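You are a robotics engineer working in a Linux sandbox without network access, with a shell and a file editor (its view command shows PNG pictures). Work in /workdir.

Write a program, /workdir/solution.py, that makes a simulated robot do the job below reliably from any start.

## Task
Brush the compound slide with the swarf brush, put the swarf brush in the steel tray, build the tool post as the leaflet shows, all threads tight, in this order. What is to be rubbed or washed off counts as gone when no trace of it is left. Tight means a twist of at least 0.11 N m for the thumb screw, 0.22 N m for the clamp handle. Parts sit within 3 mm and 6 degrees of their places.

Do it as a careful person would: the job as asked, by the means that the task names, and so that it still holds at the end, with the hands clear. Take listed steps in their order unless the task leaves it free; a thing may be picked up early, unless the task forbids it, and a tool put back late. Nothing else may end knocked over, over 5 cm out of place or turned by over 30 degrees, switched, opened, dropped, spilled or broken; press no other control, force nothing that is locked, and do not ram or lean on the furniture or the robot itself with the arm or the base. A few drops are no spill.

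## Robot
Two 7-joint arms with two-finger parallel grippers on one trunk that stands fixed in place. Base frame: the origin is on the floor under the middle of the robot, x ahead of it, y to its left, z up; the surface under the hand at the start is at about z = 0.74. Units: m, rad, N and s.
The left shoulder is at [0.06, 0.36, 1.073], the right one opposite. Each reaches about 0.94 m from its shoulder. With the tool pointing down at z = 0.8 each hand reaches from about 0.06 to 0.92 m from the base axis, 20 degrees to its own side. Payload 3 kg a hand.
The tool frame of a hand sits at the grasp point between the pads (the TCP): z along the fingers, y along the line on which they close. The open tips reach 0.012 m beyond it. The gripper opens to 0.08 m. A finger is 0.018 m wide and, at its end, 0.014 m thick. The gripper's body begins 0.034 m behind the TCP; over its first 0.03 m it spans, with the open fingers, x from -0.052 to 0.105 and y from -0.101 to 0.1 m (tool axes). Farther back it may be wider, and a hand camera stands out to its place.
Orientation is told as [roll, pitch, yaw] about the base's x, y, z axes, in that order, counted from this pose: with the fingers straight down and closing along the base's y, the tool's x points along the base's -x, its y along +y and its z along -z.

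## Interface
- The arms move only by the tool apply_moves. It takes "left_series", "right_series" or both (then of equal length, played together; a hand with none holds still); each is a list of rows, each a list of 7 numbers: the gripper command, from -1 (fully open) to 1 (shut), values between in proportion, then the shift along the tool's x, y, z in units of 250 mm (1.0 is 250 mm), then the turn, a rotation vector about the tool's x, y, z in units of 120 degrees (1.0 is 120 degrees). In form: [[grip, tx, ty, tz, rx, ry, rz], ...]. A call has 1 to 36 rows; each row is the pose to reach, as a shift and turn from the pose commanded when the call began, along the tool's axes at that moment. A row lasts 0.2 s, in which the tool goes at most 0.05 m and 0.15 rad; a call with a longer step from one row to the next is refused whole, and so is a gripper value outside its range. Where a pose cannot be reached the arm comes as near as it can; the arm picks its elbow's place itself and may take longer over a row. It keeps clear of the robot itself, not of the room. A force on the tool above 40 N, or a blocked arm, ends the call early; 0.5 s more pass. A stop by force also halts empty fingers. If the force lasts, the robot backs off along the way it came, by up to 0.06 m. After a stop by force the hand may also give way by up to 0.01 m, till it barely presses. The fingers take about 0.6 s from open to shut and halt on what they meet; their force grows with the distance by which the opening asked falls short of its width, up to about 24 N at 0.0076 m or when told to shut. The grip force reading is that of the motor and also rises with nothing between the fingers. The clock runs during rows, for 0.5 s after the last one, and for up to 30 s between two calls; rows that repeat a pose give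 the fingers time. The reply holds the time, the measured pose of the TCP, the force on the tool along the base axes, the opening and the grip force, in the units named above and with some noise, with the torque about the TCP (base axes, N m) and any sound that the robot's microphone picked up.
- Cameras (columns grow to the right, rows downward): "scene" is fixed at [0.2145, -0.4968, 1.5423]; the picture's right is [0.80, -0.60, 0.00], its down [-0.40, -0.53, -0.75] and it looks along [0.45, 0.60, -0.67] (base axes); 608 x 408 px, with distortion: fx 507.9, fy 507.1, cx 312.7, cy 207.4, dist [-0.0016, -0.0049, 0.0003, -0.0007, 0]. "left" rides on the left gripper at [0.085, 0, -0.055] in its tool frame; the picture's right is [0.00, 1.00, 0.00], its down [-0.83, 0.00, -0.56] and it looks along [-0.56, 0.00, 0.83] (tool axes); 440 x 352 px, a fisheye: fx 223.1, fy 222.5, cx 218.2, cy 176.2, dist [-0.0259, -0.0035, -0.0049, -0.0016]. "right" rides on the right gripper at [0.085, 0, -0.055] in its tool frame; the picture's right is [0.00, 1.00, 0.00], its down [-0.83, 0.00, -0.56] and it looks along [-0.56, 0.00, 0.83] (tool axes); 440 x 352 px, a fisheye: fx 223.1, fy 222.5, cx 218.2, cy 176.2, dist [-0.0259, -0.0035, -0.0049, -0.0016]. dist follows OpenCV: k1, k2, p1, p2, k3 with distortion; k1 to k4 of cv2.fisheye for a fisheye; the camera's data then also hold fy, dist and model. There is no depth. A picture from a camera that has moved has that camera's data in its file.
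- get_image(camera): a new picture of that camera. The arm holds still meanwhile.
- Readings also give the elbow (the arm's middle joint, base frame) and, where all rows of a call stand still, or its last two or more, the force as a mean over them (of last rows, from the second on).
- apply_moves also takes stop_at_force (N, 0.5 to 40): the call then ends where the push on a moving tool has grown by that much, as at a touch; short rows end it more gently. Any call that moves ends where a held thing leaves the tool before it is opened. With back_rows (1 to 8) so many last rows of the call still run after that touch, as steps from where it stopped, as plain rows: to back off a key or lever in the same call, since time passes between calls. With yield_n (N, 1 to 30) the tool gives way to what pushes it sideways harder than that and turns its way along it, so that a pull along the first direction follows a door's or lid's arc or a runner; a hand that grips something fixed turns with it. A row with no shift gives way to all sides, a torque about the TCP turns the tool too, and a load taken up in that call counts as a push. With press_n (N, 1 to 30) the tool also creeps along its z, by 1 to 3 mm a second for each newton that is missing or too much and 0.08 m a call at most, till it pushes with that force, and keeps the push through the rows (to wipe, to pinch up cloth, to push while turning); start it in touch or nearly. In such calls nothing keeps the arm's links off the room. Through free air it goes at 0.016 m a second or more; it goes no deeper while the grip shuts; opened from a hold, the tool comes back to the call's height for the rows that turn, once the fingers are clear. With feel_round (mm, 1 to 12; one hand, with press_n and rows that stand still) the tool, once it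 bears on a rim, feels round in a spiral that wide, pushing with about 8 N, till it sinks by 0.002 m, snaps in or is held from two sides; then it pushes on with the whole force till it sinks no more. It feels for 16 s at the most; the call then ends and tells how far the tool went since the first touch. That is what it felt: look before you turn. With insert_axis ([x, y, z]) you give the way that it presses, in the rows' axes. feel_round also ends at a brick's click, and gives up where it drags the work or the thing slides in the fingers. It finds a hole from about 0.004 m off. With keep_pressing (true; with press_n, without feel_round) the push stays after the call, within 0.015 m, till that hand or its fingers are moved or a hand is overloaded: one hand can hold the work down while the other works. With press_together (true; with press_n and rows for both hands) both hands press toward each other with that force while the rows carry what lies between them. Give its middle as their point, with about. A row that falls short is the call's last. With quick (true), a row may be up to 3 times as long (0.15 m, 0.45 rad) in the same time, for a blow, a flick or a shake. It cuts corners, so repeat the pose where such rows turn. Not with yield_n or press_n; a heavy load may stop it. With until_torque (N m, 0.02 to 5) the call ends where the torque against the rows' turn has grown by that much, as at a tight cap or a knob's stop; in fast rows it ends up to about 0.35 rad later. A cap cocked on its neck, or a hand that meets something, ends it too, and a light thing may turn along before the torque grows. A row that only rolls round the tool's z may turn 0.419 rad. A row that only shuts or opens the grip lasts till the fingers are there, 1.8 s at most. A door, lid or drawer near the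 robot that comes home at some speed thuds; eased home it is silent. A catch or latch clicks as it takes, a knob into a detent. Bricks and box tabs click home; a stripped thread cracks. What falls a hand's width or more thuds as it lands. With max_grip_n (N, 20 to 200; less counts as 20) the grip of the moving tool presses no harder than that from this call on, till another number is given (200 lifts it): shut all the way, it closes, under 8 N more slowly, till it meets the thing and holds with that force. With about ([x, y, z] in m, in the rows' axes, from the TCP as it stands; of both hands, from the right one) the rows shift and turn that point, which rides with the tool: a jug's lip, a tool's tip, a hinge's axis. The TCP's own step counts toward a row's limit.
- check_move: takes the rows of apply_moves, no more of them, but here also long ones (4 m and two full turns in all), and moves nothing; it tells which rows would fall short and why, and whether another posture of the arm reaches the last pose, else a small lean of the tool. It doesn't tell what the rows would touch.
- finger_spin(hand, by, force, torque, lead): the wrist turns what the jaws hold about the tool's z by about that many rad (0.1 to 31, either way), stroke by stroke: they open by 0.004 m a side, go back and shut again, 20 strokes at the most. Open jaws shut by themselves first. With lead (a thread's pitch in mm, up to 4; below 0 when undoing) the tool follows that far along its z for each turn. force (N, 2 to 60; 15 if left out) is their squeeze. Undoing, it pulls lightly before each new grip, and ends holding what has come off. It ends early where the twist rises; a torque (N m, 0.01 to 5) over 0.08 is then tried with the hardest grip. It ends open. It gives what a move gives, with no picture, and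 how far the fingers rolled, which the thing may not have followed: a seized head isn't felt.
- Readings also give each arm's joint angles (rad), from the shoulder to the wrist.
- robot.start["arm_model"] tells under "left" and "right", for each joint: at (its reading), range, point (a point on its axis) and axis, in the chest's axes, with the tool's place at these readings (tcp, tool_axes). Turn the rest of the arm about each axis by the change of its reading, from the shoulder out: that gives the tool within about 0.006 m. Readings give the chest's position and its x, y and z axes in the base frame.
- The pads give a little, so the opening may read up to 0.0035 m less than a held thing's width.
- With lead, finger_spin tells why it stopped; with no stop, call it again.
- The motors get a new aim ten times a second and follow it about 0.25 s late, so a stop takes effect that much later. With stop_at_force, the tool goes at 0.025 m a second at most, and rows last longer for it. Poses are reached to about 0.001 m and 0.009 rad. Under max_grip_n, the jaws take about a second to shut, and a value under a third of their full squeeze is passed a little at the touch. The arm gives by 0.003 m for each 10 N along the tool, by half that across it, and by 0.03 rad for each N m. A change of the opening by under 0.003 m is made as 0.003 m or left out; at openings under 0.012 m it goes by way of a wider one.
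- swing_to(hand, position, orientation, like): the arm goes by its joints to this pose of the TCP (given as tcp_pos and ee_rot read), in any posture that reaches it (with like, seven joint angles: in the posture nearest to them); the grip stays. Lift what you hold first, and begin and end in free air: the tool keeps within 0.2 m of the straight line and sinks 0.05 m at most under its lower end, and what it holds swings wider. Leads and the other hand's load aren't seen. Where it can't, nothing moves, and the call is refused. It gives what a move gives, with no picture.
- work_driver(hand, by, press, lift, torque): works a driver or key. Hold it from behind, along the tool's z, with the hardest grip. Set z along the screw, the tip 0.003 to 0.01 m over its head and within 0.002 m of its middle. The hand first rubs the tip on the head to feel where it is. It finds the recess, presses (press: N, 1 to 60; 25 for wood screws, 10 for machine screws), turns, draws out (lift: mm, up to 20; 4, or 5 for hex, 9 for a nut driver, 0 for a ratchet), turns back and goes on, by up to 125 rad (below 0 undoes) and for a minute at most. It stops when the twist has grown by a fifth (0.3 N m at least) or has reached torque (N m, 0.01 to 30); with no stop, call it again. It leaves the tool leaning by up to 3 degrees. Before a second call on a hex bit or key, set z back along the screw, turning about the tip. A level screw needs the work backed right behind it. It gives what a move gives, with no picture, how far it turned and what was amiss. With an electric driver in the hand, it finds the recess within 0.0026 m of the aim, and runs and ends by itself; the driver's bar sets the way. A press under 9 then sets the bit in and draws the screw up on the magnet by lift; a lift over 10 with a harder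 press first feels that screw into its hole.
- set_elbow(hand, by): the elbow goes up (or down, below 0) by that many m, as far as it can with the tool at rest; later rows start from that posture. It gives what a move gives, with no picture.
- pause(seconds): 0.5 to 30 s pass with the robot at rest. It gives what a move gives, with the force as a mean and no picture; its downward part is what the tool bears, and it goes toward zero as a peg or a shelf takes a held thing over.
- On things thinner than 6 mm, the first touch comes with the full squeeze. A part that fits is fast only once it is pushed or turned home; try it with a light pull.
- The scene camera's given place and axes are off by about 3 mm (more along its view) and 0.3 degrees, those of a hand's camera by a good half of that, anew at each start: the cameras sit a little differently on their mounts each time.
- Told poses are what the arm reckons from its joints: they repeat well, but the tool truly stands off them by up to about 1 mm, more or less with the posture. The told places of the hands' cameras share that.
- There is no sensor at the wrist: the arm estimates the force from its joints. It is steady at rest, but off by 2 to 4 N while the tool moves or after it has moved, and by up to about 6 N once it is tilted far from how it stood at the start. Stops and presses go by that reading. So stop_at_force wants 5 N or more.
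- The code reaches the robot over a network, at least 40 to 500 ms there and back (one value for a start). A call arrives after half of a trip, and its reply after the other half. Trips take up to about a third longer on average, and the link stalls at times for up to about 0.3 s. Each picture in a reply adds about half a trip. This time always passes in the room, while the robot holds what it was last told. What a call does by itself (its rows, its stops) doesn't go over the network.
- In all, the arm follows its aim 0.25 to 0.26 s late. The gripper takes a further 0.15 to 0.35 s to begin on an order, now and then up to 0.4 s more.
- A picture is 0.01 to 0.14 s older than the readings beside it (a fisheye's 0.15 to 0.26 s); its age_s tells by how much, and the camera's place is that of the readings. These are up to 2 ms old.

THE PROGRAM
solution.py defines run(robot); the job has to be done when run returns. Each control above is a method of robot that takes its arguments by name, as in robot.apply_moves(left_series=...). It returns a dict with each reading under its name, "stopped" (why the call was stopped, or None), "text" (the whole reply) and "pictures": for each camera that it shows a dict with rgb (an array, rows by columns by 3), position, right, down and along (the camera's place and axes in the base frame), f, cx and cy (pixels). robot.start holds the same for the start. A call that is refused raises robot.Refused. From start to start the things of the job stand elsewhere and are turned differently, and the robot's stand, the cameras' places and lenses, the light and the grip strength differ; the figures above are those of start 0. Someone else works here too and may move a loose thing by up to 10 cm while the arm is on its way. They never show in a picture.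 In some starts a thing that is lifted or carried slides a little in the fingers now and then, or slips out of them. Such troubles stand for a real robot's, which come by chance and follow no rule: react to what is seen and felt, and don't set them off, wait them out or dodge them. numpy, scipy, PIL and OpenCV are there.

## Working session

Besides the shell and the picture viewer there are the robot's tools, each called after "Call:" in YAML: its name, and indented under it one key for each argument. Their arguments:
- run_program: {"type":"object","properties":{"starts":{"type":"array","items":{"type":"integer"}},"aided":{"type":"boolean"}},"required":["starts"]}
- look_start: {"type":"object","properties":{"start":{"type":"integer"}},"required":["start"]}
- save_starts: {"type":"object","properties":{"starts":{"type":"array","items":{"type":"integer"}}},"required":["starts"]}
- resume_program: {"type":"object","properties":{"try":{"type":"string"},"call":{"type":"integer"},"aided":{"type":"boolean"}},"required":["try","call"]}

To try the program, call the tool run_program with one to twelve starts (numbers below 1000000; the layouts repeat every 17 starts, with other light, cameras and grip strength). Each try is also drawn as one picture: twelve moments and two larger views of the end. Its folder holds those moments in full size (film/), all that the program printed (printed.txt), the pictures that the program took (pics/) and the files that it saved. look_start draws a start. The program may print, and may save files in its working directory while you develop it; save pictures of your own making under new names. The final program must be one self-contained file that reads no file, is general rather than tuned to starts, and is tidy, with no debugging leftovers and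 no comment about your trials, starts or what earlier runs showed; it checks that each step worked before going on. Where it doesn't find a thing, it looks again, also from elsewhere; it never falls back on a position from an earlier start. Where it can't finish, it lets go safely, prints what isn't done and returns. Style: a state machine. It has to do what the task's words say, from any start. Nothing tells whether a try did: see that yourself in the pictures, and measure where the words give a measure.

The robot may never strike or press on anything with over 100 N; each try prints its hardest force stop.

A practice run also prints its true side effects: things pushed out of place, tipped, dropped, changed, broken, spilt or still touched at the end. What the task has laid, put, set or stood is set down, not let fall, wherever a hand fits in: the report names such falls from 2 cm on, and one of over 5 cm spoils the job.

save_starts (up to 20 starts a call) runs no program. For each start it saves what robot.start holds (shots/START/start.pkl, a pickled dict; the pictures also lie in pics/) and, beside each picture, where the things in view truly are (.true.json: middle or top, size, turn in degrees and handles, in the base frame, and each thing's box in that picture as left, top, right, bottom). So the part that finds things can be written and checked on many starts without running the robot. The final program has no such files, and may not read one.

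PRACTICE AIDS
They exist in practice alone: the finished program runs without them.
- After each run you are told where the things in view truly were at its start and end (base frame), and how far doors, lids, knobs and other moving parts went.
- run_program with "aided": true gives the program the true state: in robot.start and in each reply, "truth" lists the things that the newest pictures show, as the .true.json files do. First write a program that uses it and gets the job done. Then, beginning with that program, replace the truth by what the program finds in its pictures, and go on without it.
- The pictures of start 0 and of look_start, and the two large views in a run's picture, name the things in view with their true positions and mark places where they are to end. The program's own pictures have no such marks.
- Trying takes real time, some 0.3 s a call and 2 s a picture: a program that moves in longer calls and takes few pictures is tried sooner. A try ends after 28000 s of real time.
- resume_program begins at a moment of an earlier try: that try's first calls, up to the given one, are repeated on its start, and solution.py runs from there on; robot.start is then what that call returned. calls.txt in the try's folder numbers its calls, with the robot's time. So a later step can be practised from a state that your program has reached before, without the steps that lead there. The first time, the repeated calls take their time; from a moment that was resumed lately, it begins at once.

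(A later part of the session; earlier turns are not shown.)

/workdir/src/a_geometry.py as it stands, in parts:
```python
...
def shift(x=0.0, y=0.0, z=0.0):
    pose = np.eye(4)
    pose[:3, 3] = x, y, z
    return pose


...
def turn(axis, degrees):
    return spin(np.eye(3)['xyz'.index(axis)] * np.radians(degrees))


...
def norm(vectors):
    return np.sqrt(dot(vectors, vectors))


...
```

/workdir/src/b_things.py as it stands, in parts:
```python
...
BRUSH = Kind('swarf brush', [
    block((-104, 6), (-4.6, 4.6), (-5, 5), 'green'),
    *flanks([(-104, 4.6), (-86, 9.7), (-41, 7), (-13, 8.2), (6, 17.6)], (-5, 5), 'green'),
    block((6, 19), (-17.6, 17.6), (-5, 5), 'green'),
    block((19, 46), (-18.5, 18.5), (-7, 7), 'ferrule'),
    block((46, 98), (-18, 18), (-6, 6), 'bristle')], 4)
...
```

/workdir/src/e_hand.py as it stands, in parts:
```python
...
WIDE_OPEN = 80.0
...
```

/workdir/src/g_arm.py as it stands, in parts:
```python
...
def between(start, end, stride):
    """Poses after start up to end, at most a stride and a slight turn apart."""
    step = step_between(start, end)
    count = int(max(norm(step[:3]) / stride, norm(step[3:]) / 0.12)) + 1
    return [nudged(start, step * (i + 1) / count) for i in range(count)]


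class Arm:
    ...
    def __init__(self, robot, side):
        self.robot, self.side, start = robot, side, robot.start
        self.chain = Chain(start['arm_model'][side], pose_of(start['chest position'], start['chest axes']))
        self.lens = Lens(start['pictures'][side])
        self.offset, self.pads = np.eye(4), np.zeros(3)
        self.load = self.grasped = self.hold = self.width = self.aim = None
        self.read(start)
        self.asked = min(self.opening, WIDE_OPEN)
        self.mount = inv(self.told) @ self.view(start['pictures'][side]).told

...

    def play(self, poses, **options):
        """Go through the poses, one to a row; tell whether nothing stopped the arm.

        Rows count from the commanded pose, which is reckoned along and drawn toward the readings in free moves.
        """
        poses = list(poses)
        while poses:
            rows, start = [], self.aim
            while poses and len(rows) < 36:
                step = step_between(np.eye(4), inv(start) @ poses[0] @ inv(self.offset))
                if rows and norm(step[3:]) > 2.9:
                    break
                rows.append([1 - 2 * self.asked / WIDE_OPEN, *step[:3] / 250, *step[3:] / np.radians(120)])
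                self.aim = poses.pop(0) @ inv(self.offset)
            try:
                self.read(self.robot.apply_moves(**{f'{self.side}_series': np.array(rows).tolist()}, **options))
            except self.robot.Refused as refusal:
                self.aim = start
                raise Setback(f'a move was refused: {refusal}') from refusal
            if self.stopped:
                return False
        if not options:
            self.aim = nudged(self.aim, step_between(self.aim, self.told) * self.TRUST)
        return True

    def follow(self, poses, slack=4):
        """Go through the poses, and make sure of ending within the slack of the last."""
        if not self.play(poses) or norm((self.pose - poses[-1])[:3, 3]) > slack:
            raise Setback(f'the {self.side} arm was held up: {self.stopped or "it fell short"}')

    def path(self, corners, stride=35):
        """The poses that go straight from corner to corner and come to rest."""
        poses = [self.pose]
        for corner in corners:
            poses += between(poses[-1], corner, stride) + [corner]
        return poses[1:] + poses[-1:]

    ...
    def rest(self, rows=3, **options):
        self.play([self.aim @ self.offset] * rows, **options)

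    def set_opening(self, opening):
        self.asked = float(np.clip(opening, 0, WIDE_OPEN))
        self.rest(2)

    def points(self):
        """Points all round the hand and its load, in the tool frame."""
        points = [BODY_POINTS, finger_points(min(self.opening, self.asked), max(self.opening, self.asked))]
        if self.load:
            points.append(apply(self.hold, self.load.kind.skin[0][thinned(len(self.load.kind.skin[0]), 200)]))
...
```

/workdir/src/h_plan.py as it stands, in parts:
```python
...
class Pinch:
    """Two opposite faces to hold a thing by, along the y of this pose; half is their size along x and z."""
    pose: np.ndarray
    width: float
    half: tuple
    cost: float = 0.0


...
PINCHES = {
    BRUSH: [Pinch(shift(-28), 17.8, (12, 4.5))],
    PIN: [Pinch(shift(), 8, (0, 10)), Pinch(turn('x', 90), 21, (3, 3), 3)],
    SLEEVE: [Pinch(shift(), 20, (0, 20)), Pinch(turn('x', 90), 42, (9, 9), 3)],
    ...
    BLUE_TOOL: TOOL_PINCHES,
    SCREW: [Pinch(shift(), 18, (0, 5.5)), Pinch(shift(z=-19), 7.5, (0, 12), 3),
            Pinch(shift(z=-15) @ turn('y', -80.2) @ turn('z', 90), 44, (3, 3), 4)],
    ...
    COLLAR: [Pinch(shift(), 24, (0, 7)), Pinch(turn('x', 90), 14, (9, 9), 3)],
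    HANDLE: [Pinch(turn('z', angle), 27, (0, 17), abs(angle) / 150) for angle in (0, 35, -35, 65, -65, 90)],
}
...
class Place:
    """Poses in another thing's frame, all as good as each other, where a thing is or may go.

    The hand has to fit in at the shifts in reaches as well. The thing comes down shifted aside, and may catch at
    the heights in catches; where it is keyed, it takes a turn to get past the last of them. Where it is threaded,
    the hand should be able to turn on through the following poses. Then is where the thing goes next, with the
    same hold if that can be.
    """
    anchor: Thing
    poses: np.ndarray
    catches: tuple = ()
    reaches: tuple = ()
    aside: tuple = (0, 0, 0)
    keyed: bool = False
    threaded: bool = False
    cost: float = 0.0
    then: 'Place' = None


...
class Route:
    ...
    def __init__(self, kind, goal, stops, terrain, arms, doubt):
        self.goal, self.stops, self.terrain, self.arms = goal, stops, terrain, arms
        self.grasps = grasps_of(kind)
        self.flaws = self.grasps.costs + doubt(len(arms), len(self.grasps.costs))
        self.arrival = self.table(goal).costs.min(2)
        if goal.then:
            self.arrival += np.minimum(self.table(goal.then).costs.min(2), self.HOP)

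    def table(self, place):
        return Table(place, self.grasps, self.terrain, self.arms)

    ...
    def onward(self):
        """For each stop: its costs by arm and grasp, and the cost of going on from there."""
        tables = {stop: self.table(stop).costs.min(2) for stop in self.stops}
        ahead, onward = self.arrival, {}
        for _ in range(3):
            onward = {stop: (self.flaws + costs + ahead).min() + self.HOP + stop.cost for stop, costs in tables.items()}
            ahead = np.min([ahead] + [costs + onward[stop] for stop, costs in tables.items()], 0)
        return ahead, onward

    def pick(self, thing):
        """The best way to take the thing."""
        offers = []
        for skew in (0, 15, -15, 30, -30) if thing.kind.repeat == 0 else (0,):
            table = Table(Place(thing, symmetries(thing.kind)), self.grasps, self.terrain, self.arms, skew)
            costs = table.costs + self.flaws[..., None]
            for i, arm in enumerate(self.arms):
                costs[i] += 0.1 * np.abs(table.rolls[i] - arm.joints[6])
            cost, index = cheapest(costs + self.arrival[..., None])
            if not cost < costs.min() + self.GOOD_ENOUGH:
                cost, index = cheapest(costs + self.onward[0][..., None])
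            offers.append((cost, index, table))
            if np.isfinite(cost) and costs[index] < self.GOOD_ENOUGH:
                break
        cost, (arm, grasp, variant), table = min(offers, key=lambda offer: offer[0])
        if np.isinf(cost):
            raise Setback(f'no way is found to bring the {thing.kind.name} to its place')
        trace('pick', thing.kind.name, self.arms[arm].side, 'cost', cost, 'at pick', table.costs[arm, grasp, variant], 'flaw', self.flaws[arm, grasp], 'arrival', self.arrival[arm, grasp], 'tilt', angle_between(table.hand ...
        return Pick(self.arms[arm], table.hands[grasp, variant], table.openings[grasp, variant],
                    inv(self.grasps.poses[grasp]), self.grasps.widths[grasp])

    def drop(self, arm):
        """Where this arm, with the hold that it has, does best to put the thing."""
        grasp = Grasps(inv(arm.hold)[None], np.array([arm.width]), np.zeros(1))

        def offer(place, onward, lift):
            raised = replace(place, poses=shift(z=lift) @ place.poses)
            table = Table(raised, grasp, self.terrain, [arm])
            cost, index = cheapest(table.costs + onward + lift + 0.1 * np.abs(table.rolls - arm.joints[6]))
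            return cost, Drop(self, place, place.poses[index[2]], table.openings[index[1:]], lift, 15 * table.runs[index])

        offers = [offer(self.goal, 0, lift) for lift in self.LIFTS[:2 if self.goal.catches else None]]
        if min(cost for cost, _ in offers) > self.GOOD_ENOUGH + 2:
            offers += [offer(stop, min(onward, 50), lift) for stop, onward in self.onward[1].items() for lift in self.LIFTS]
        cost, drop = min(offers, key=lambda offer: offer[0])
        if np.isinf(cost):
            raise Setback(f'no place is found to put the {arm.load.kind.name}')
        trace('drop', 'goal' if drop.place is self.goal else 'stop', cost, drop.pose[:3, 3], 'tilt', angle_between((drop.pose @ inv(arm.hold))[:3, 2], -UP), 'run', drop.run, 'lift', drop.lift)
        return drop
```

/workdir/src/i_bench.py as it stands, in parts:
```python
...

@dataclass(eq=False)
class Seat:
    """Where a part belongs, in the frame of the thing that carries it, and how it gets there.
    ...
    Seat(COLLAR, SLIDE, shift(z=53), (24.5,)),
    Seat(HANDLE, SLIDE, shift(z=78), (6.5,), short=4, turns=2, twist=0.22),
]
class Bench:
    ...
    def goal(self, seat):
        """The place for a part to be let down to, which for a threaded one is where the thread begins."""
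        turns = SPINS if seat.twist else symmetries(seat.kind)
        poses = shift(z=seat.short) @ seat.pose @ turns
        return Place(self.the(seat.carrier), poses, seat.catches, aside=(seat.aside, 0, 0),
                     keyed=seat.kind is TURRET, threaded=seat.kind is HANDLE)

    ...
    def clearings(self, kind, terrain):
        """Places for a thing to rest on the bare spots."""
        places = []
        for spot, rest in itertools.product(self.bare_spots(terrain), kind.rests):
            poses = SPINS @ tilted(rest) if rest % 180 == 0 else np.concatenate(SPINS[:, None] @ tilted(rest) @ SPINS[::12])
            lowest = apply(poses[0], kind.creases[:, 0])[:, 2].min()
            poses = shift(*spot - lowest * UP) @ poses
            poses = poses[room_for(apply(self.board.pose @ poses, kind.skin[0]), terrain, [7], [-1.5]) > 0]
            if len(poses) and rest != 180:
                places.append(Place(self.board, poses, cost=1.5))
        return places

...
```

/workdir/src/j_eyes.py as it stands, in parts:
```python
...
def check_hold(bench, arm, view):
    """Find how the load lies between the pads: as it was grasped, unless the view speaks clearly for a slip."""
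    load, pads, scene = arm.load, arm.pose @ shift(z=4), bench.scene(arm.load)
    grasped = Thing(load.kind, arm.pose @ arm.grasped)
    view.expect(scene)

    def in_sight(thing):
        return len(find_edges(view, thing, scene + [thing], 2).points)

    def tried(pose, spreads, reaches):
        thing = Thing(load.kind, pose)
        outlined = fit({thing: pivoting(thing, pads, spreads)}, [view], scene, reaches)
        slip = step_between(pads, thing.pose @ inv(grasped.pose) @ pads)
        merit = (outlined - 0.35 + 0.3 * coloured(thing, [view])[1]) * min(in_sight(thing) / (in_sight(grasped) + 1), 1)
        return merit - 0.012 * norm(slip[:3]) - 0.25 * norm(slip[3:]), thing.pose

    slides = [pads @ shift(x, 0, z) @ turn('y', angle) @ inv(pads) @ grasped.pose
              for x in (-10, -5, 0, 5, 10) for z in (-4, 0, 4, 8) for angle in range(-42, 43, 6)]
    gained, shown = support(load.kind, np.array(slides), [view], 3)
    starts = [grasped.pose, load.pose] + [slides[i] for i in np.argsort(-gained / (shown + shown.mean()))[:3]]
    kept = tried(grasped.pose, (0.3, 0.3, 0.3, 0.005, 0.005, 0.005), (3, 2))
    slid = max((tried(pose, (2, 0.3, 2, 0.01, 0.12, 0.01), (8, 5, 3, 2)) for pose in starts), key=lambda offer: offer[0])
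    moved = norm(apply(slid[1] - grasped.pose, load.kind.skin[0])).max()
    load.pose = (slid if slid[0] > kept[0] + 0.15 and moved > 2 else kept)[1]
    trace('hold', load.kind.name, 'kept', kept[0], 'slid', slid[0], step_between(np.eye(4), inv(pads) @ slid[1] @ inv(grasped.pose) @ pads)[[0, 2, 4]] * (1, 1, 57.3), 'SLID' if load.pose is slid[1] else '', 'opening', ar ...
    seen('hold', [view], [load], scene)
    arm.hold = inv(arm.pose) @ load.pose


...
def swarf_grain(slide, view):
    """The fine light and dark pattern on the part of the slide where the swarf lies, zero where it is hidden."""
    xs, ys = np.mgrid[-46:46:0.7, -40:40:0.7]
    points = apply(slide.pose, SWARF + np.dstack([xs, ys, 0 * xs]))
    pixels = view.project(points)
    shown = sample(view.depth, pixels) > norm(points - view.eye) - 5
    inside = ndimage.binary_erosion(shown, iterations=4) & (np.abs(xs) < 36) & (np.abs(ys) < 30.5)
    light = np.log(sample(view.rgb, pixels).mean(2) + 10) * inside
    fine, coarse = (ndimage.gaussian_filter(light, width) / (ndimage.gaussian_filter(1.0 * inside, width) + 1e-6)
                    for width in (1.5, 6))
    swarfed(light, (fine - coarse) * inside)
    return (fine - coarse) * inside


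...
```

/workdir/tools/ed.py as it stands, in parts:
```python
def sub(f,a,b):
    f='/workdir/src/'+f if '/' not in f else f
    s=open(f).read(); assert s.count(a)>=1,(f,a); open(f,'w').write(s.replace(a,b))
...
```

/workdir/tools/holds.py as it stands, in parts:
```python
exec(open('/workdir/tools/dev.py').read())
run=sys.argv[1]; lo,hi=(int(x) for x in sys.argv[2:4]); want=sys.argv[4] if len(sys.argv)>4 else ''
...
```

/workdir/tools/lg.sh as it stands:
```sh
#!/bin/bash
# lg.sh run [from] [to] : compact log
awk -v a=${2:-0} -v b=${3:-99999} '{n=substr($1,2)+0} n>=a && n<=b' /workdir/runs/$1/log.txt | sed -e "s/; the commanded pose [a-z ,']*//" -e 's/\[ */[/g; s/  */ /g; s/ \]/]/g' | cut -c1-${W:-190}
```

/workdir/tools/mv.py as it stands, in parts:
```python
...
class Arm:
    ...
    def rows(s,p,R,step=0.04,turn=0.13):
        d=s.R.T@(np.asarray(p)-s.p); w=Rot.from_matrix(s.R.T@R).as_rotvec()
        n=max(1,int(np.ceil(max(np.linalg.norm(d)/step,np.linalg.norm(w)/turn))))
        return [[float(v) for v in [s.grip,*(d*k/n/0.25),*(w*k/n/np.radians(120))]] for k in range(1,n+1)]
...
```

View /workdir/view/a.png

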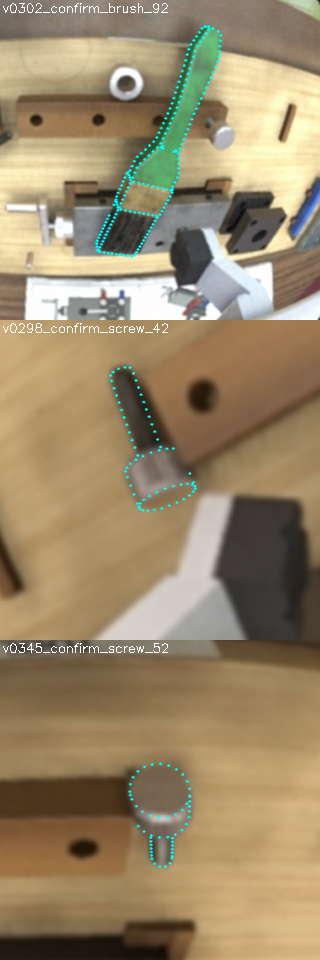

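```bash
cd /workdir; cp -r src /tmp/src_ctx6; cat > /tmp/e1.py <<'E'
import sys; sys.path.insert(0,'/workdir/tools')
from ed import *
import os; os.chdir('/workdir/src')
# planner
sub('h_plan.py',"    BRUSH: [Pinch(shift(-28), 17.8, (12, 4.5))],\n","""    BRUSH: [Pinch(shift(-28), 17.8, (12, 4.5)), Pinch(shift(-56), 17.8, (6, 4.5), 2), Pinch(shift(-84), 20, (6, 4.5), 3),
            Pinch(shift(30), 38, (10, 6.5), 4)],
""")
sub('h_plan.py',"SCREW: [Pinch(shift(), 18, (0, 5.5))","SCREW: [Pinch(shift(), 17.6, (0, 5.5))")
sub('h_plan.py',"Pinch(turn('z', angle), 27, (0, 17)","Pinch(turn('z', angle), 28.2, (0, 17)")
sub('h_plan.py','''@dataclass(eq=False)
class Place:''','''def alike(kind, poses):
    """For each pair of poses: whether a thing lies the same way in both."""
    axes = poses[:, :3, 2] if kind.repeat == 0 else poses[:, :3, :3].reshape(-1, 9)
    return norm(axes[:, None] - axes) < 0.01


@dataclass(eq=False)
class Place:''')
sub('h_plan.py',"        self.goal, self.stops, self.terrain, self.arms = goal, stops, terrain, arms\n","        self.kind, self.goal, self.stops, self.terrain, self.arms = kind, goal, stops, terrain, arms\n")
between('h_plan.py','        """For each stop: its costs by arm and grasp','    def pick(self, thing):','''        """The least cost to the goal by arm and grasp, and for each stop that of going on from each of its poses."""
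        tables = {stop: self.table(stop).costs for stop in self.stops}
        ahead, onward = self.arrival, {}
        for _ in range(3):
            for stop, costs in tables.items():
                leaving = (costs + (self.flaws + ahead)[..., None]).min((0, 1)) + self.HOP + stop.cost
                onward[stop] = np.where(alike(self.kind, stop.poses), leaving, np.inf).min(1)
            ahead = np.min([ahead] + [(costs + onward[stop]).min(2) for stop, costs in tables.items()], 0)
        return ahead, onward

''')
between('h_plan.py',"        offers = [offer(self.goal, 0, lift)","        cost, drop = min(offers",'''        offers = [offer(self.goal, 0, lift) for lift in self.LIFTS[:2 if self.goal.catches else None] if arm.square]
        if min((cost for cost, _ in offers), default=np.inf) > self.GOOD_ENOUGH + 2:
            offers += [offer(stop, np.minimum(onward, 50), lift) for stop, onward in self.onward[1].items()
                       for lift in self.LIFTS if arm.square or stop.bare]
''')
sub('h_plan.py',"        cost, drop = min(offers, key=lambda offer: offer[0])\n","        cost, drop = min(offers, key=lambda offer: offer[0], default=(np.inf, None))\n")
sub('h_plan.py',"self.HOP + stop.cost","self.HOP + 1.5 * stop.bare")
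sub('h_plan.py',"    cost: float = 0.0\n    then","    bare: bool = False\n    then")
sub('h_plan.py',"""    the hand should be able to turn on through the following poses. Then is where the thing goes next, with the
    same hold if that can be.""","""    the hand should be able to turn on through the following poses. A bare place takes a thing however it is
    held. Then is where the thing goes next, with the same hold if that can be.""")
sub('i_bench.py',"Place(self.board, poses, cost=1.5)","Place(self.board, poses, bare=True)")
sub('i_bench.py',"(6.5,), short=4, turns=2, twist=0.22)","(3.6,), short=7.4, turns=4, twist=0.22)")
# arm
sub('g_arm.py',"self.load = self.grasped = self.hold = self.width = self.aim = None","self.load = self.grasped = self.hold = self.width = self.square = self.aim = None")
sub('g_arm.py',"def play(self, poses, **options):","def play(self, poses, openings=(), **options):")
sub('g_arm.py',"Go through the poses, one to a row; tell whether","Go through the poses and any openings, one to a row; tell whether")
sub('g_arm.py',"        poses = list(poses)\n","        poses, openings = list(poses), iter(openings)\n")
sub('g_arm.py',"                rows.append([1 - 2","                self.asked = next(openings, self.asked)\n                rows.append([1 - 2")
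sub('g_arm.py',"def follow(self, poses, slack=4):","def follow(self, poses, slack=4, openings=()):")
sub('g_arm.py',"if not self.play(poses) or norm","if not self.play(poses, openings) or norm")
sub('g_arm.py',"""        self.asked = float(np.clip(opening, 0, WIDE_OPEN))
        self.rest(2)
""","""        self.asked = float(np.clip(opening, 0, WIDE_OPEN))
        self.rest(2)

    def holds(self, width):
        \"\"\"Whether the shut fingers stand as they do on a thing of this width, which dents the pads a little.\"\"\"
        return width - 3.5 < self.opening < width
""")
# eyes
sub('j_eyes.py',"np.argsort(-gained / (shown + shown.mean()))","np.argsort(-gained / (shown + shown.mean() + 1e-6))")
sub('j_eyes.py',"for width in (1.5, 6))","for width in (0.8, 2.4))")
E
python3 /tmp/e1.py; cat src/d_fit.py; sed -n 1,286p src/f_find.py
```

```text
# ---------------------------------------------------------------- fitting models to pictures

@dataclass
class Edges:
    """Points of a thing's outline in one view, with the picture's edges found across each."""
    points: np.ndarray
    slopes: np.ndarray
    offsets: np.ndarray
    strengths: np.ndarray

    def match(self, moved, width):
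        """For an outline moved by so many pixels: where the edges near it lie, and how sure that is."""
        weights = self.strengths * np.exp(-0.5 * ((self.offsets - moved[:, None]) / width) ** 2)
        total = weights.sum(1) + 1e-9
        return (weights * self.offsets).sum(1) / total, total / (total + 0.5)


def find_edges(view, thing, things, reach):
    points, tangents, first, second = thing.outline(view.eye).transpose(1, 0, 2)
    facing = np.array([dot(normal, view.eye - points) > 0 for normal in (first, second)])
    outward = unit(first + second)
    keep = facing.any(0)
    keep[keep] = view.shows((points + 0.4 * outward)[keep], things)
    points, tangents, outward = points[keep], tangents[keep], outward[keep]
    gradients = view.gradients(points)
    along = np.einsum('ni,nij->nj', tangents, gradients)
    across = unit(along[:, ::-1] * (1, -1))
    across *= np.where(np.einsum('ni,nij,nj->n', outward, gradients, across) < 0, -1, 1)[:, None]
    steps = np.arange(-reach - 1.0, reach + 1.1, 0.5)
    lines = view.project(points)[:, None] + steps[:, None] * across[:, None]
    profile = sum(sample(view.rgb, lines + side * unit(along)[:, None]) for side in (-0.8, 0.8))
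    level = profile.mean((1, 2))[:, None] + 100
    rise = norm(profile[:, 2:] - profile[:, :-2]) / level
    before, peak, after = rise[:, :-2], rise[:, 1:-1], rise[:, 2:]
    offsets = steps[2:-2] + 0.25 * np.clip((after - before) / np.maximum(2 * peak - before - after, 1e-6), -1, 1)
    strengths = (peak > before) * (peak >= after) * peak ** 2 / (peak ** 2 + 0.08 ** 2)
    strengths *= np.minimum(norm(along) / 0.5, 1)[:, None]
    return Edges(points, np.einsum('nij,nj->ni', gradients, across), offsets, strengths)


FREE = np.array([8, 8, 8, 0.3, 0.3, 0.3])
LEVEL = np.array([8, 8, 0.05, 0.001, 0.001, 0.3])
MOUNT = np.array([1.5, 1.5, 1.5, 0.005, 0.005, 0.005])


def pivoting(thing, pivot, spreads):
    """The slack of a thing that shifts along and turns about the axes of the pivot by about so much."""
    axes = pivot[:3, :3]
    steps = np.block([[axes, np.cross(axes.T, thing.place - pivot[:3, 3]).T], [0 * axes, axes]]) * spreads
    return steps @ steps.T


def fit(slack, views, others, reaches=(5, 3, 2)):
    """Move things and lenses until outlines lie on the pictures' edges.

    slack gives for each how far it is likely off: three shifts and three turns, or a 6 x 6 covariance.
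    Returns the share of the outlines that has found an edge.
    """
    movers = list(slack)
    slots = {mover: slice(6 * i, 6 * i + 6) for i, mover in enumerate(movers)}
    anchors = {mover: mover.pose if isinstance(mover, Thing) else np.eye(4) for mover in movers}
    things = [mover for mover in movers if isinstance(mover, Thing)]
    scene = things + [thing for thing in others if thing not in slack]
    stiffness = np.zeros((6 * len(movers),) * 2)
    for mover, spread in slack.items():
        stiffness[slots[mover], slots[mover]] = inv(np.diag(spread ** 2) if spread.ndim == 1 else spread)
    for reach in reaches:
        found, blocks = [], []
        for view, thing in itertools.product(views, things):
            edges = find_edges(view, thing, scene, reach)
            rows = np.zeros((len(edges.points), len(stiffness)))
            rows[:, slots[thing]] = np.c_[edges.slopes, np.cross(edges.points - thing.place, edges.slopes)]
            if view.lens in slack:
                axes, turning = view.told[:3, :3], np.cross(edges.points - view.eye, edges.slopes)
                rows[:, slots[view.lens]] = -np.c_[edges.slopes @ axes, turning @ axes]
            found.append(edges)
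            blocks.append(rows)
        edges = Edges(*(np.concatenate([getattr(e, name) for e in found]) for name in Edges.__annotations__))
        rows, step = np.concatenate(blocks), np.zeros(len(stiffness))
        if not len(rows):
            return 0.0
        strayed = np.concatenate([step_between(anchors[mover], mover.pose) for mover in movers])
        for width in np.geomspace(0.6 * reach, max(0.2 * reach, 0.6), 10):
            targets, sureness = edges.match(rows @ step, width)
            weighted = rows.T * sureness / 4
            step = np.linalg.solve(weighted @ rows + stiffness, weighted @ targets - stiffness @ strayed)
        for mover in movers:
            mover.pose = nudged(mover.pose, step[slots[mover]])
    return 1.5 * edges.match(rows @ step, 0.7)[1].mean()


# ---------------------------------------------------------------- finding things

class Terrain:
    """The height of the things' tops over each square millimetre round a middle point."""
    HALF = np.array([350, 700])

    def __init__(self, middle, things):
        self.corner = np.round(middle[:2]) - self.HALF
        self.top = np.zeros(2 * self.HALF, np.float32)
        self.widened = {0: self.top}
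        for shape in (shape for thing in things for shape in thing.shapes()):
            corners = shape.corners()[:, :2] - self.corner
            low, high = (np.clip(c, 0, 2 * self.HALF).astype(int) for c in (corners.min(0), corners.max(0) + 1))
            top = self.top[low[0]:high[0], low[1]:high[1]]
            if shape.form == 'block' and min(shape.half[:2]) > 100 and shape.pose[2, 2] > 0.9999:
                outline = cv2.convexHull(np.int32(np.round(corners - low)[:, ::-1]))
                np.maximum(top, cv2.fillConvexPoly(top * 0, outline, shape.pose[2, 3] + shape.half[2]), out=top)
            elif top.size:
                starts = np.dstack([*np.mgrid[low[0]:high[0], low[1]:high[1]], np.full(top.shape, 2000.0)])
                near, far = shape.span(starts + (*self.corner, 0), -UP)
                np.maximum(top, np.where(near < far, 2000 - near, 0), out=top)

    def height(self, points, margin=0):
        """The highest top within the margin of each point."""
        if margin not in self.widened:
            disc = np.hypot(*np.mgrid[-margin:margin + 1, -margin:margin + 1]) <= margin + 0.3
            self.widened[margin] = cv2.dilate(self.top, disc.astype(np.uint8))
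        cells = np.clip(points[..., :2] - self.corner + 0.5, 0, 2 * self.HALF - 1).astype(int)
        return self.widened[margin][cells[..., 0], cells[..., 1]]

    def settled(self, kind, poses):
        """The poses moved straight up or down until the thing touches."""
        solid = kind.skin[0][kind.skin[2] != 'shade']
        points = apply(poses, solid[thinned(len(solid), 250)])
        poses = poses.copy()
        poses[:, 2, 3] += (self.height(points) - points[..., 2]).max(1)
        return poses


def thinned(count, most):
    return np.random.default_rng(0).permutation(count)[:most]


def nearest_views(views, point, count):
    """The views that show a point best."""
    def worth(view):
        toward = point - view.eye
        return (sample(view.depth, view.project(point)) > norm(toward) - 30) * (unit(toward) @ view.pose[:3, 2]) / norm(toward)
    return sorted(views, key=worth, reverse=True)[:count]


def support(kind, poses, views, detail=10):
    """For each pose: the area in mm2 that speaks for it less that against it, and the area in sight.

    Bright steel shows as such only where it mirrors the room; where it mirrors the table it hardly stands out.
    """
    chosen = thinned(len(kind.skin[0]), int(detail * max(kind.radius, 40)))
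    points, normals, looks = (column[chosen] for column in kind.skin)
    patches = norm(normals) * len(kind.skin[0]) / len(chosen)
    points, normals = apply(poses, points), unit(normals) @ np.swapaxes(poses[:, :3, :3], 1, 2)
    weights = np.array([norm(view.eye - points[0, 0]) ** -2 for view in views])
    gained, shown = 0, 0
    for view, weight in zip(views, weights / weights.sum()):
        back = unit(view.eye - points)
        facing = np.maximum(dot(normals, back), 0)
        pixels, dim = view.project(points), 2 * facing * normals[..., 2] < back[..., 2]
        areas = weight * patches * facing * (sample(view.depth, pixels) > norm(points - view.eye) - 6)
        for look in np.unique(looks):
            here = looks == look
            values = sample(view.evidence(look), pixels[:, here])
            if look == 'chrome':
                values = np.where(dim[:, here], sample(view.evidence('mirror'), pixels[:, here]), values)
            gained = gained + (areas[:, here] * values).sum(1)
        shown = shown + areas.sum(1)
    return gained, shown


class Spots:
    """Places just over the table top where several views agree on a look that was not expected."""

    def __init__(self, views, terrain, board):
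        xs, ys = np.mgrid[-196:200:2.0, -500:500:2.0]
        self.floor = apply(board.pose, np.dstack([xs, ys, 0 * xs]))
        self.floor[..., 2] = terrain.height(self.floor)
        self.layers = []
        for height in (4, 11, 22, 42):
            points, sights = self.floor + height * UP, []
            for view in views:
                close = np.nonzero(norm(points - view.eye) < 330)
                pixels, reach = view.project(points[close]), norm(points[close] - view.eye)
                sights.append((view, close, pixels, (sample(view.depth, pixels) > reach - 6) * (200 / reach) ** 2))
            self.layers.append(sights)

    def best(self, shape, look):
        """The middles of the patches of this shape's size that have most of the look."""
        maps = []
        for sights in self.layers:
            gained, weight = np.zeros((2, *self.floor.shape[:2]), np.float32)
            for view, close, pixels, weights in sights:
                gained[close] += weights * sample(view.evidence(look), pixels)
                weight[close] += weights
            maps.append(ndimage.gaussian_filter((gained - 0.3) / (weight + 0.3), 0.2 * np.median(shape.half)))
        merit, spots = np.max(maps, 0) + 0.65, []
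        for _ in range({'chrome': 10, 'odd': 10, 'dark': 3, 'brass': 4}.get(look, 1)):
            spot = self.floor[np.unravel_index(merit.argmax(), merit.shape)]
            peak = merit.max()
            if peak <= 0:
                break
            for _ in range(5):
                around = norm((self.floor - spot)[..., :2]) < max(1.2 * shape.half.max(), 10)
                weights = np.maximum(merit[around] - peak / 2, 1e-6)
                spot = weights @ self.floor[around] / weights.sum()
            merit[around] = 0
            spots.append(spot)
        return spots


def tilted(tilt):
    about_y, about_x = tilt if isinstance(tilt, tuple) else (tilt, 0)
    return turn('y', about_y) @ turn('x', about_x)


def orientations(kind):
    """All the ways that a thing may lie, about 15 degrees apart."""
    poses = []
    for tilt in (*kind.rests, *kind.leans):
        upright = tilt in (0, 180)
        headings = np.arange(0, (kind.repeat or 1) if upright else 360, 10 if kind.radius > 45 else 15)
        poses += [turn('z', angle) @ tilted(tilt) for angle in headings]
    return np.array(poses)


def climb(kind, pose, views, terrain, stride):
    """A pose near this one that the views speak for more."""
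    moves = [(x, y, 0, 0, 0, z) for x, y, z in itertools.product((0, -1, 1), repeat=3)]
    if kind.leans:
        moves += [(x * way, y * way, 0, y, -x, 0) for x, y, _ in circle(1, 0.8) for way in (-0.5, 0, 0.5)]
    moves = np.array(moves) * np.repeat([1, 1.5 / kind.radius], 3)
    step = stride
    for _ in range(12):
        poses = np.array([nudged(pose, move * step) for move in moves])
        poses = terrain.settled(kind, poses) if terrain else poses
        best = np.argmax(support(kind, poses, views, 3.75)[0])
        pose, step = poses[best], step if best else step / 2
        if step < stride / 5:
            break
    return pose


def guesses(kind, shape, spot, views, terrain):
    """The few most likely poses of a thing, one shape of which shows at this spot."""
    stride = 1.2 * kind.spacing
    turned = orientations(kind) @ shift(*-shape.pose[:3, 3])
    reach = range(-1, 2) if len(turned) > 60 else range(-2, 3)
    poses = np.array([shift(*spot + (stride * x, stride * y, 0)) @ turned for x in reach for y in reach])
    poses = terrain.settled(kind, poses.reshape(-1, 4, 4))
    poses = poses[np.argsort(-support(kind, poses, views, 2)[0])]
    chosen = []
    while len(poses) and len(chosen) < 3:
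        chosen.append(climb(kind, poses[0], views, terrain, stride / 1.5))
        axis = 2 if kind.repeat == 0 else 0
        poses = poses[angle_between(poses[:, :3, axis], poses[0, :3, axis]) > 28]
    return np.array(chosen)


def level_out(thing, terrain):
    """Put a thing that nearly rests flat on what is under it exactly so; tell whether it does."""
    kind, axis = thing.kind, thing.pose[:3, 2]
    tilt = angle_between(axis, UP)
    tilts = [*kind.rests, *(180 - rest for rest in kind.rests if kind in REVERSIBLE)]
    for rest in tilts:
        if abs(tilt - rest) < min(250 / kind.radius, 15) and (kind is not SCREW or abs(tilt - rest) < 6):
            pose = nudged(thing.pose, np.r_[0, 0, 0, unit(np.cross(UP, axis)) * np.radians(rest - tilt)])
            points = apply(pose, np.concatenate([kind.creases[:, 0], kind.skin[0]]))
            lowest = points[:, 2].min()
            floors = terrain.height(points[points[:, 2] < lowest + 0.7])
            floor = floors[np.argmin(np.abs(floors - lowest))]
            if abs(floor - lowest) < 3 and np.mean(np.abs(floors - floor) < 1) > 0.3:
                thing.pose = shift(z=floor - lowest) @ pose
                return True
    return False


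def stand_up(thing, board):
    """Put a round thing that is nearly upright on one of its stands exactly so; tell whether it is."""
    axis = thing.pose[:3, 2] * (np.sign(thing.pose[2, 2]) if thing.kind in REVERSIBLE else 1)
    for stand in STANDS.get(thing.kind, []) if thing.kind.repeat == 0 and angle_between(axis, UP) < 12 else []:
        off = point_in(board.pose, stand[:3, 3]) - thing.place
        if norm(off) < 3.5:
            thing.pose = nudged(thing.pose, np.r_[0, 0, off[2], np.cross(axis, UP)])
            return True
    return False


def touch_down(thing, board):
    """Put the lowest point of a leaning thing on the board or the table, if it is nearly so; returns that point."""
    points = apply(thing.pose, np.concatenate([thing.kind.creases[:, 0], thing.kind.skin[0]]))
    foot = points[points[:, 2].argmin()]
    gap = min(foot[2] - board.place[2] - (0, TABLE_TOP), key=abs)
    if thing.kind.leans and abs(gap) < 4:
        thing.pose = shift(z=-gap) @ thing.pose
        return shift(*foot - gap * UP)
    return None


def refine(thing, views, scene, terrain, reaches=(5, 3, 2)):
    """Fit a loose thing to the views; returns how well the edges and the colours bear it out."""
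    tilting = 0.6 if thing.kind.leans else 0.04
    outlined = fit({thing: FREE * (1, 1, 0.3, tilting, tilting, 1)}, views, scene, reaches)
    if stand_up(thing, scene[0]) or level_out(thing, terrain):
        outlined = fit({thing: LEVEL}, views, scene, (3, 2))
    elif (foot := touch_down(thing, scene[0])) is not None:
        outlined = fit({thing: pivoting(thing, foot, (8, 8, 0.2, 0.15, 0.15, 0.3))}, views, scene, (3, 2))
    return outlined, *coloured(thing, views)


def coloured(thing, views):
    """The area that speaks for the thing by its colours, and what share that is of the area in sight."""
    (gained,), (shown,) = support(thing.kind, thing.pose[None], views)
    return gained, gained / (shown + 1)


def convincing(outlined, share):
    return outlined > 0.5 and share > 0 and outlined + 0.5 * share > 0.67


def overlap(first, second):
    points = np.vstack([apply(first.pose, first.kind.skin[0]), [shape.pose[:3, 3] for shape in first.shapes()]])
    return min(shape.distance(points).min() for shape in second.shapes()) < -2


def on_stand(kind, stand, views):
    """The most likely pose of a thing that is on this stand."""
    poses = stand @ np.array([turn('z', angle) for angle in np.arange(0, kind.repeat or 1, 5)])
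    return poses[[np.argmax(support(kind, poses, views)[0])]]


def search(wanted, views, scene, any_look=False):
    """Find things of the wanted kinds, as many of each as it is listed, among what the scene doesn't explain."""
    for view in views:
        view.expect(scene)
    board = scene[0]
    terrain = Terrain(board.place, scene)
    bare = Terrain(board.place, [Thing(Kind('board', BOARD.shapes[:1] + TABLE.shapes), board.pose)])
    spots, offers = Spots(views, terrain, board), []
    for kind in dict.fromkeys(wanted):
        ground = bare if kind.radius > 130 else terrain
        leads = [(shape, spot) for shape in kind.shapes if shape is kind.shapes[0] or shape.form == 'ball'
                 for spot in spots.best(shape, 'odd' if any_look else shape.look)]
        leads += [(None, board.pose @ stand) for stand in STANDS.get(kind, [])]
        for shape, lead in leads:
            best_views = nearest_views(views, lead + 10 * UP if shape else lead[:3, 3], 5)
            poses = guesses(kind, shape, lead, best_views[:3], ground) if shape else on_stand(kind, lead, best_views)
            gained = support(kind, poses, best_views)[0]
            for pose in poses[gained > max(0.5 * gained.max(), 0)]:
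                thing = Thing(kind, pose)
                outlined, gained, share = refine(thing, best_views, scene, terrain, (14, 9, 5, 3, 2) if kind.radius > 100 else (5, 3, 2))
                offered(thing, outlined, gained, share)
                if convincing(outlined, share):
                    offers.append((gained / share * (share + 0.2) * (outlined - 0.3) ** 2, thing))
    found, missing = [], list(wanted)
    for _, thing in sorted(offers, key=lambda offer: -offer[0]):
        if thing.kind in missing and not any(overlap(thing, other) or overlap(other, thing) for other in found):
            found.append(thing)
            missing.remove(thing.kind)
    return found


def best_rectangle(views, shade, face, poses):
    """The pose at which a block's upper face has most of a shade within its rim, as against just outside it."""
    points, _, first, second = face.creases(45).transpose(1, 0, 2)
    upper = np.maximum(first @ face.pose[:3, 2], second @ face.pose[:3, 2]) > 0.9
    points, outward = points[upper], (first + second - face.pose[:3, 2])[upper]
    contrast = 0
    for view in views:
        image = cv2.GaussianBlur(view.rgb @ np.float32(shade), (0, 0), 2.5)
        inner, outer = (sample(image, view.project(apply(poses, points + side * outward))) for side in (-14, 14))
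        contrast = contrast + np.clip(inner - outer, -20, 60).mean(1)
    return poses[np.argmax(contrast)], contrast.max() / len(views)


def spread_over(xs, ys, height, headings):
    places = np.array([shift(x, y, height) for x in xs for y in ys])
    return (places[:, None] @ np.array([turn('z', angle) for angle in headings])).reshape(-1, 4, 4)
```

```bash
cd /workdir; cat runs/027_start*/log.txt runs/02[0-6]*/log.txt 2>/dev/null | grep '\] grip ' | awk '{print $4,$5,$6,$7,$8}' | sort | uniq -c; W=200 tools/lg.sh 027_start0 880 | grep -v confirm | head -90
```

```text
      1 blue tool 11.5 for 12.0
      3 blue tool 11.7 for 12.0
      1 blue tool 11.8 for 12.0
      1 blue tool 11.9 for 12.0
      1 centre sleeve 19.1 for 20.0
      3 centre sleeve 19.2 for 20.0
      1 centre sleeve 19.3 for 20.0
      1 clamp handle 26.0 for 27.0
      1 clamp handle 26.7 for 27.0
      2 clamp handle 26.9 for 27.0
      2 clamp handle 27.1 for 27.0
      6 clamp handle 27.6 for 27.0
      2 clamp handle 27.8 for 27.0
      1 index pin 6.4 for 8.0
      1 index pin 6.6 for 8.0
      2 index pin 6.7 for 8.0
      1 index pin 6.9 for 8.0
      2 red tool 11.5 for 12.0
      1 red tool 11.7 for 12.0
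      1 red tool 11.8 for 12.0
      1 red tool 11.9 for 12.0
      1 spacing collar 23.0 for 24.0
      1 spacing collar 23.1 for 24.0
      3 swarf brush 17.0 for 17.8
      1 swarf brush 17.1 for 17.8
      1 swarf brush 17.3 for 17.8
      1 swarf brush 17.3 for 24.0
      1 swarf brush 22.7 for 24.0
      8 swarf brush 23.0 for 24.0
      4 swarf brush 23.2 for 15.5
      3 swarf brush 23.2 for 24.0
      1 thrust washer 24.8 for 26.0
      1 thrust washer 25.1 for 26.0
      5 thumb screw 16.4 for 18.0
     27 thumb screw 16.6 for 18.0
    113 thumb screw 16.8 for 18.0
     90 thumb screw 17.0 for 18.0
     43 thumb screw 17.1 for 18.0
      1 thumb screw 17.3 for 18.0
      9 thumb screw 17.5 for 18.0
      8 thumb screw 17.7 for 18.0
      3 thumb screw 18.6 for 18.0
      1 thumb screw 40.7 for 44.0
      1 thumb screw 40.9 for 44.0
      1 thumb screw 41.4 for 44.0
      1 thumb screw 6.2 for 7.5
      1 tool turret 57.4 for 58.0
      1 tool turret 57.5 for 58.0
      2 tool turret 57.6 for 58.0
      2 tool turret 57.7 for 58.0
      1 tool turret 58.0 for 58.0
[882 1950s] truth tool turret err [0. -0.2 -0.1] tilt 0/0 yaw 91/-179.0 z 0.802 
[882 1950s] skew -6.9 -> 0.73
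[882 1950s] ==== FIT thrust washer real 3097s
[882 1950s] pick thrust washer left cost 3.01 at pick 0.19 flaw 2.23 arrival 0.59 tilt 0.0 grasp [-0. 0. 9.] [0. 0. -1.] 26.0 39.1
[889 1962s] truth thrust washer err [-0.1 -0.2 -0.3] tilt 0/0 yaw -161/-90.0 z 0.764 
[889 1962s] pick thrust washer left cost 3.06 at pick 0.03 flaw 2.23 arrival 0.79 tilt 5.0 grasp [-0.78 0. 8.97] [0.09 0. -1.] 26.0 39.1
[893 1971s] reached [-0.04 0.05 -0.24]
[894 1972s] grip thrust washer 25.1 for 26.0 [-0.4 -0.7 0.7]
[895 1974s] drop goal 0.98 [769.62 134.5 827.97] tilt 5.01 run 0 lift 0
[897 1979s] hold thrust washer kept 0.41 slid 0.4 [-0.18 0.13 -1.66] opening 25.1
[897 1979s] truth thrust washer err [-0.2 0.7 -0.2] tilt 0/0 yaw -0/-4.0 z 0.869 
[897 1979s] truth compound slide err [0.5 0.9 0.2] tilt 0/0 yaw 90/-90.0 z 0.803 
[899 1990s] sank stopped in row 35 [-0.09 -0.2 -1.75] [-1.1 0.5 1.7] 25.1
[900 1990s] hold thrust washer kept 0.43 slid 0.46 [0.22 0.01 -1.86] opening 25.1
[900 1990s] truth thrust washer err [0.5 0.6 -0.9] tilt 0/0 yaw 0/-4.0 z 0.827 
[904 1996s] seat thrust washer 0.82 0.67 [-0.1 -0.41 -0.71 0.07 -0.24 -0.]
[904 1996s] truth thrust washer err [0.5 0.4 -0.7] tilt 0/0 yaw 90/-4.0 z 0.825 
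[904 1996s] ==== FIT spacing collar real 3149s
[904 1996s] pick spacing collar left cost 2.71 at pick 1.07 flaw 0.4 arrival 1.2 tilt 20.0 grasp [-1.88 0. 8.67] [0.34 0. -0.94] 24.0 37.1
[911 2008s] truth spacing collar err [-0.6 0.3 -0.2] tilt 0/0 yaw 17/-120.0 z 0.762 
[911 2008s] pick spacing collar left cost 2.7 at pick 1.08 flaw 0.4 arrival 1.2 tilt 20.0 grasp [-1.88 0. 8.67] [0.34 0. -0.94] 24.0 37.1
[915 2018s] reached [-0.12 -0.3 0.11]
[916 2019s] grip spacing collar 23.0 for 24.0 [-1.1 -0.2 0.8]
[917 2021s] drop goal 1.23 [769.61 134.84 833.97] tilt 20.01 run 0 lift 0
[919 2026s] hold spacing collar kept 0.48 slid 0.48 [0.2 -0.34 0.93] opening 23.0
[919 2026s] truth spacing collar err [-0.4 0.2 0.] tilt 0/0 yaw -0/-77.0 z 0.873 
[919 2026s] truth compound slide err [0.5 0.7 0.2] tilt 0/0 yaw 90/-90.0 z 0.803 
[921 2032s] sank stopped in row 14 [-0.25 0.19 23.36] [-0.3 -0.1 0.1] 23.0
[923 2036s] peck [0.85 0.18 -2.1] [4.7 1.3 1.3] True
[924 2041s] sank stopped in row 21 [0.85 0.08 -0.14] [1.4 0. 1.5] 23.0
[925 2041s] hold spacing collar kept 0.26 slid 0.5 [-0.54 -0.68 0.56] opening 23.0
[925 2041s] truth spacing collar err [-0.4 0.8 -0.1] tilt 0/0 yaw -0/-77.0 z 0.834 
[929 2047s] seat spacing collar 0.73 0.23 [-0.04 -0.01 -0.37 -0.04 -0.01 0.]
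[929 2047s] truth spacing collar err [0.5 -0.3 -0.4] tilt 0/0 yaw 90/-78.0 z 0.834 
[929 2047s] ==== FIT clamp handle real 3215s
[929 2047s] pick clamp handle right cost 3.33 at pick 0.2 flaw 0.11 arrival 2.95 tilt 20.14 grasp [-5.25 0. 13.34] [0.5 0. -0.87] 27.0 40.1
[937 2074s] truth clamp handle err [-0.1 0.1 0.2] tilt 10/10 yaw -0/0.0 z 0.778 
[937 2074s] pick clamp handle right cost 3.28 at pick 0.2 flaw 0.11 arrival 2.95 tilt 19.97 grasp [-5.25 0. 13.34] [0.5 0. -0.87] 27.0 40.1
[941 2083s] reached [-0.09 -0.18 -0.02]
[942 2084s] grip clamp handle 26.7 for 27.0 [0.9 1.2 0.9]
[943 2086s] drop goal 3.05 [769.5 134.65 862.96] tilt 30.05 run 60 lift 0
[945 2091s] hold clamp handle kept 0.19 slid 0.22 [-0.41 -0.08 -0.54] opening 26.7
[945 2091s] truth clamp handle err [-0.8 0.5 0.3] tilt 0/0 yaw 60/60.0 z 0.892 
[945 2091s] truth compound slide err [-0.9 0.1 0.2] tilt 0/0 yaw 90/-90.0 z 0.803 
[947 2097s] sank stopped in row 14 [0.17 0.47 3.59] [2.9 3.3 -1.6] 26.5
[949 2101s] peck [0.02 0.74 0.2] [2.4 3.8 -3.7] False
[951 2104s] peck [0.32 -0.9 2.1] [-1.6 1.6 3.2] True
[953 2108s] peck [-1.16 0.53 0.8] [0. 3.2 -0.1] False
[955 2111s] peck [1.15 -0.53 1.2] [0.6 -1.2 4.2] True
[957 2114s] peck [-1.41 -0.54 1.7] [-4.3 -1.8 -1.] False
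[959 2118s] peck [1.31 0.5 4.6] [-1.1 -0.5 -0.9] False
[961 2121s] peck [0.58 1.11 2.4] [-0.6 2.8 -0.8] False
[963 2124s] peck [-1.24 -3.48 3.4] [-3.2 -0.4 -2.6] False
[965 2128s] peck [0.3 1.3 2.4] [0. 1.9 -0.4] False
[967 2131s] peck [2.01 -0.05 2.5] [0.9 1.8 -2.3] False
[969 2134s] peck [-1.36 -0.82 5.2] [-0.2 0.3 -1.4] False
[970 2136s] SETBACK the right arm was held up: it fell short
[970 2136s] ==== RECOVER clamp handle real 3363s
[972 2139s] drop goal 0.49 [765.82 -160. 774.04] tilt 29.94 run 0 lift 0
[974 2149s] hold clamp handle kept 0.05 slid 0.2 [0.83 1.2 -3.59] SLID opening 25.3
[974 2149s] truth clamp handle err [-2. -3.3 5.7] tilt 4/4 yaw 30/34.0 z 0.798 
[976 2156s] sank stopped in row 15 [-0.2 0.64 5.12] [-0.3 0.1 -0.1] 25.3
[978 2159s] peck [-0.03 -0.11 -2.3] [-0.4 4.2 0.7] True
[979 2161s] sank stopped in row 7 ( [-0.02 -0.01 2.82] [0. 2. 0.9] 25.3
[980 2161s] hold clamp handle kept 0.05 slid 0.2 [1.08 2.03 -3.77] opening 25.3
[980 2161s] truth clamp handle err [-2.1 -3.1 6.] tilt 4/7 yaw 30/34.0 z 0.779 
[982 2165s] ==== SURVEY clamp handle real 3414s
[1012 2227s] truth tray err [0.1 -1. -0.] tilt 0/0 yaw 180/-90.0 z 0.764 
[1012 2227s] truth compound slide err [-0. -0.2 0.2] tilt 0/0 yaw 90/-90.0 z 0.803 
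[1012 2227s] truth swarf brush err [-1. -0.2 -0.] tilt 0/0 yaw -0/0.0 z 0.766 
[1012 2227s] truth clamp handle err [-0.3 0.3 0.1] tilt 8/8 yaw 34/34.0 z 0.779 
[1012 2227s] found 15 missing []
[1012 2227s] ==== FIT clamp handle real 3452s
[1012 2227s] pick clamp handle right cost 3.43 at pick 0.24 flaw 0.09 arrival 3.07 tilt 22.26 grasp [-2.75 0. 17.51] [0.5 0. -0.87] 27.0 40.1
[1021 2257s] truth clamp handle err [-1. 0.9 0.1] tilt 8/8 yaw 34/34.0 z 0.779 
[1021 2257s] pick clamp handle right cost 3.43 at pick 0.24 flaw 0.09 arrival 3.07 tilt 22.03 grasp [-2.75 0. 17.51] [0.5 0. -0.87] 27.0 40.1
[1025 2266s] reached [0.07 -0.23 -0.44]
[1026 2268s] grip clamp handle 26.0 for 27.0 [0.2 0.4 0.7]
[1027 2270s] drop goal 3.12 [769.86 134.71 862.96] tilt 30.05 run 60 lift 0
[1029 2274s] hold clamp handle kept 0.11 slid 0.17 [0.28 -1.49 0.36] opening 26.0
[1029 2274s] truth clamp handle err [-0.7 -0.3 -0.3] tilt 0/0 yaw 60/60.0 z 0.894 
[1029 2274s] truth compound slide err [-1.1 -0.2 0.2] tilt 0/0 yaw 90/-90.0 z 0.803 
[1031 2280s] sank stopped in row 14 [0.23 0.02 3.47] [-0.2 1. -1.3] 25.8
[1032 2280s] hold clamp handle kept 0.17 slid 0.21 [0.63 -2.09 0.95] opening 25.8
[1032 2280s] truth clamp handle err [-1.3 -0.7 0.5] tilt 0/0 yaw 60/60.0 z 0.875 
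[1037 2290s] seat clamp handle 0.36 0.16 [0.05 0.25 2.49 -0.27 -0.24 1.41]
[1037 2290s] truth clamp handle err [-66.9 2.1 -1.] tilt 0/0 yaw 176/0.0 z 0.875 
[1037 2290s] ==== CLAMP clamp handle real 3517s
[1037 2290s] plan stroke left 2.97 tilt 0.05 run 180 opening 40.1 [-0. 0. 13.25] 0.0
[1042 2312s] reached [0.17 -0.57 -0.15]
```

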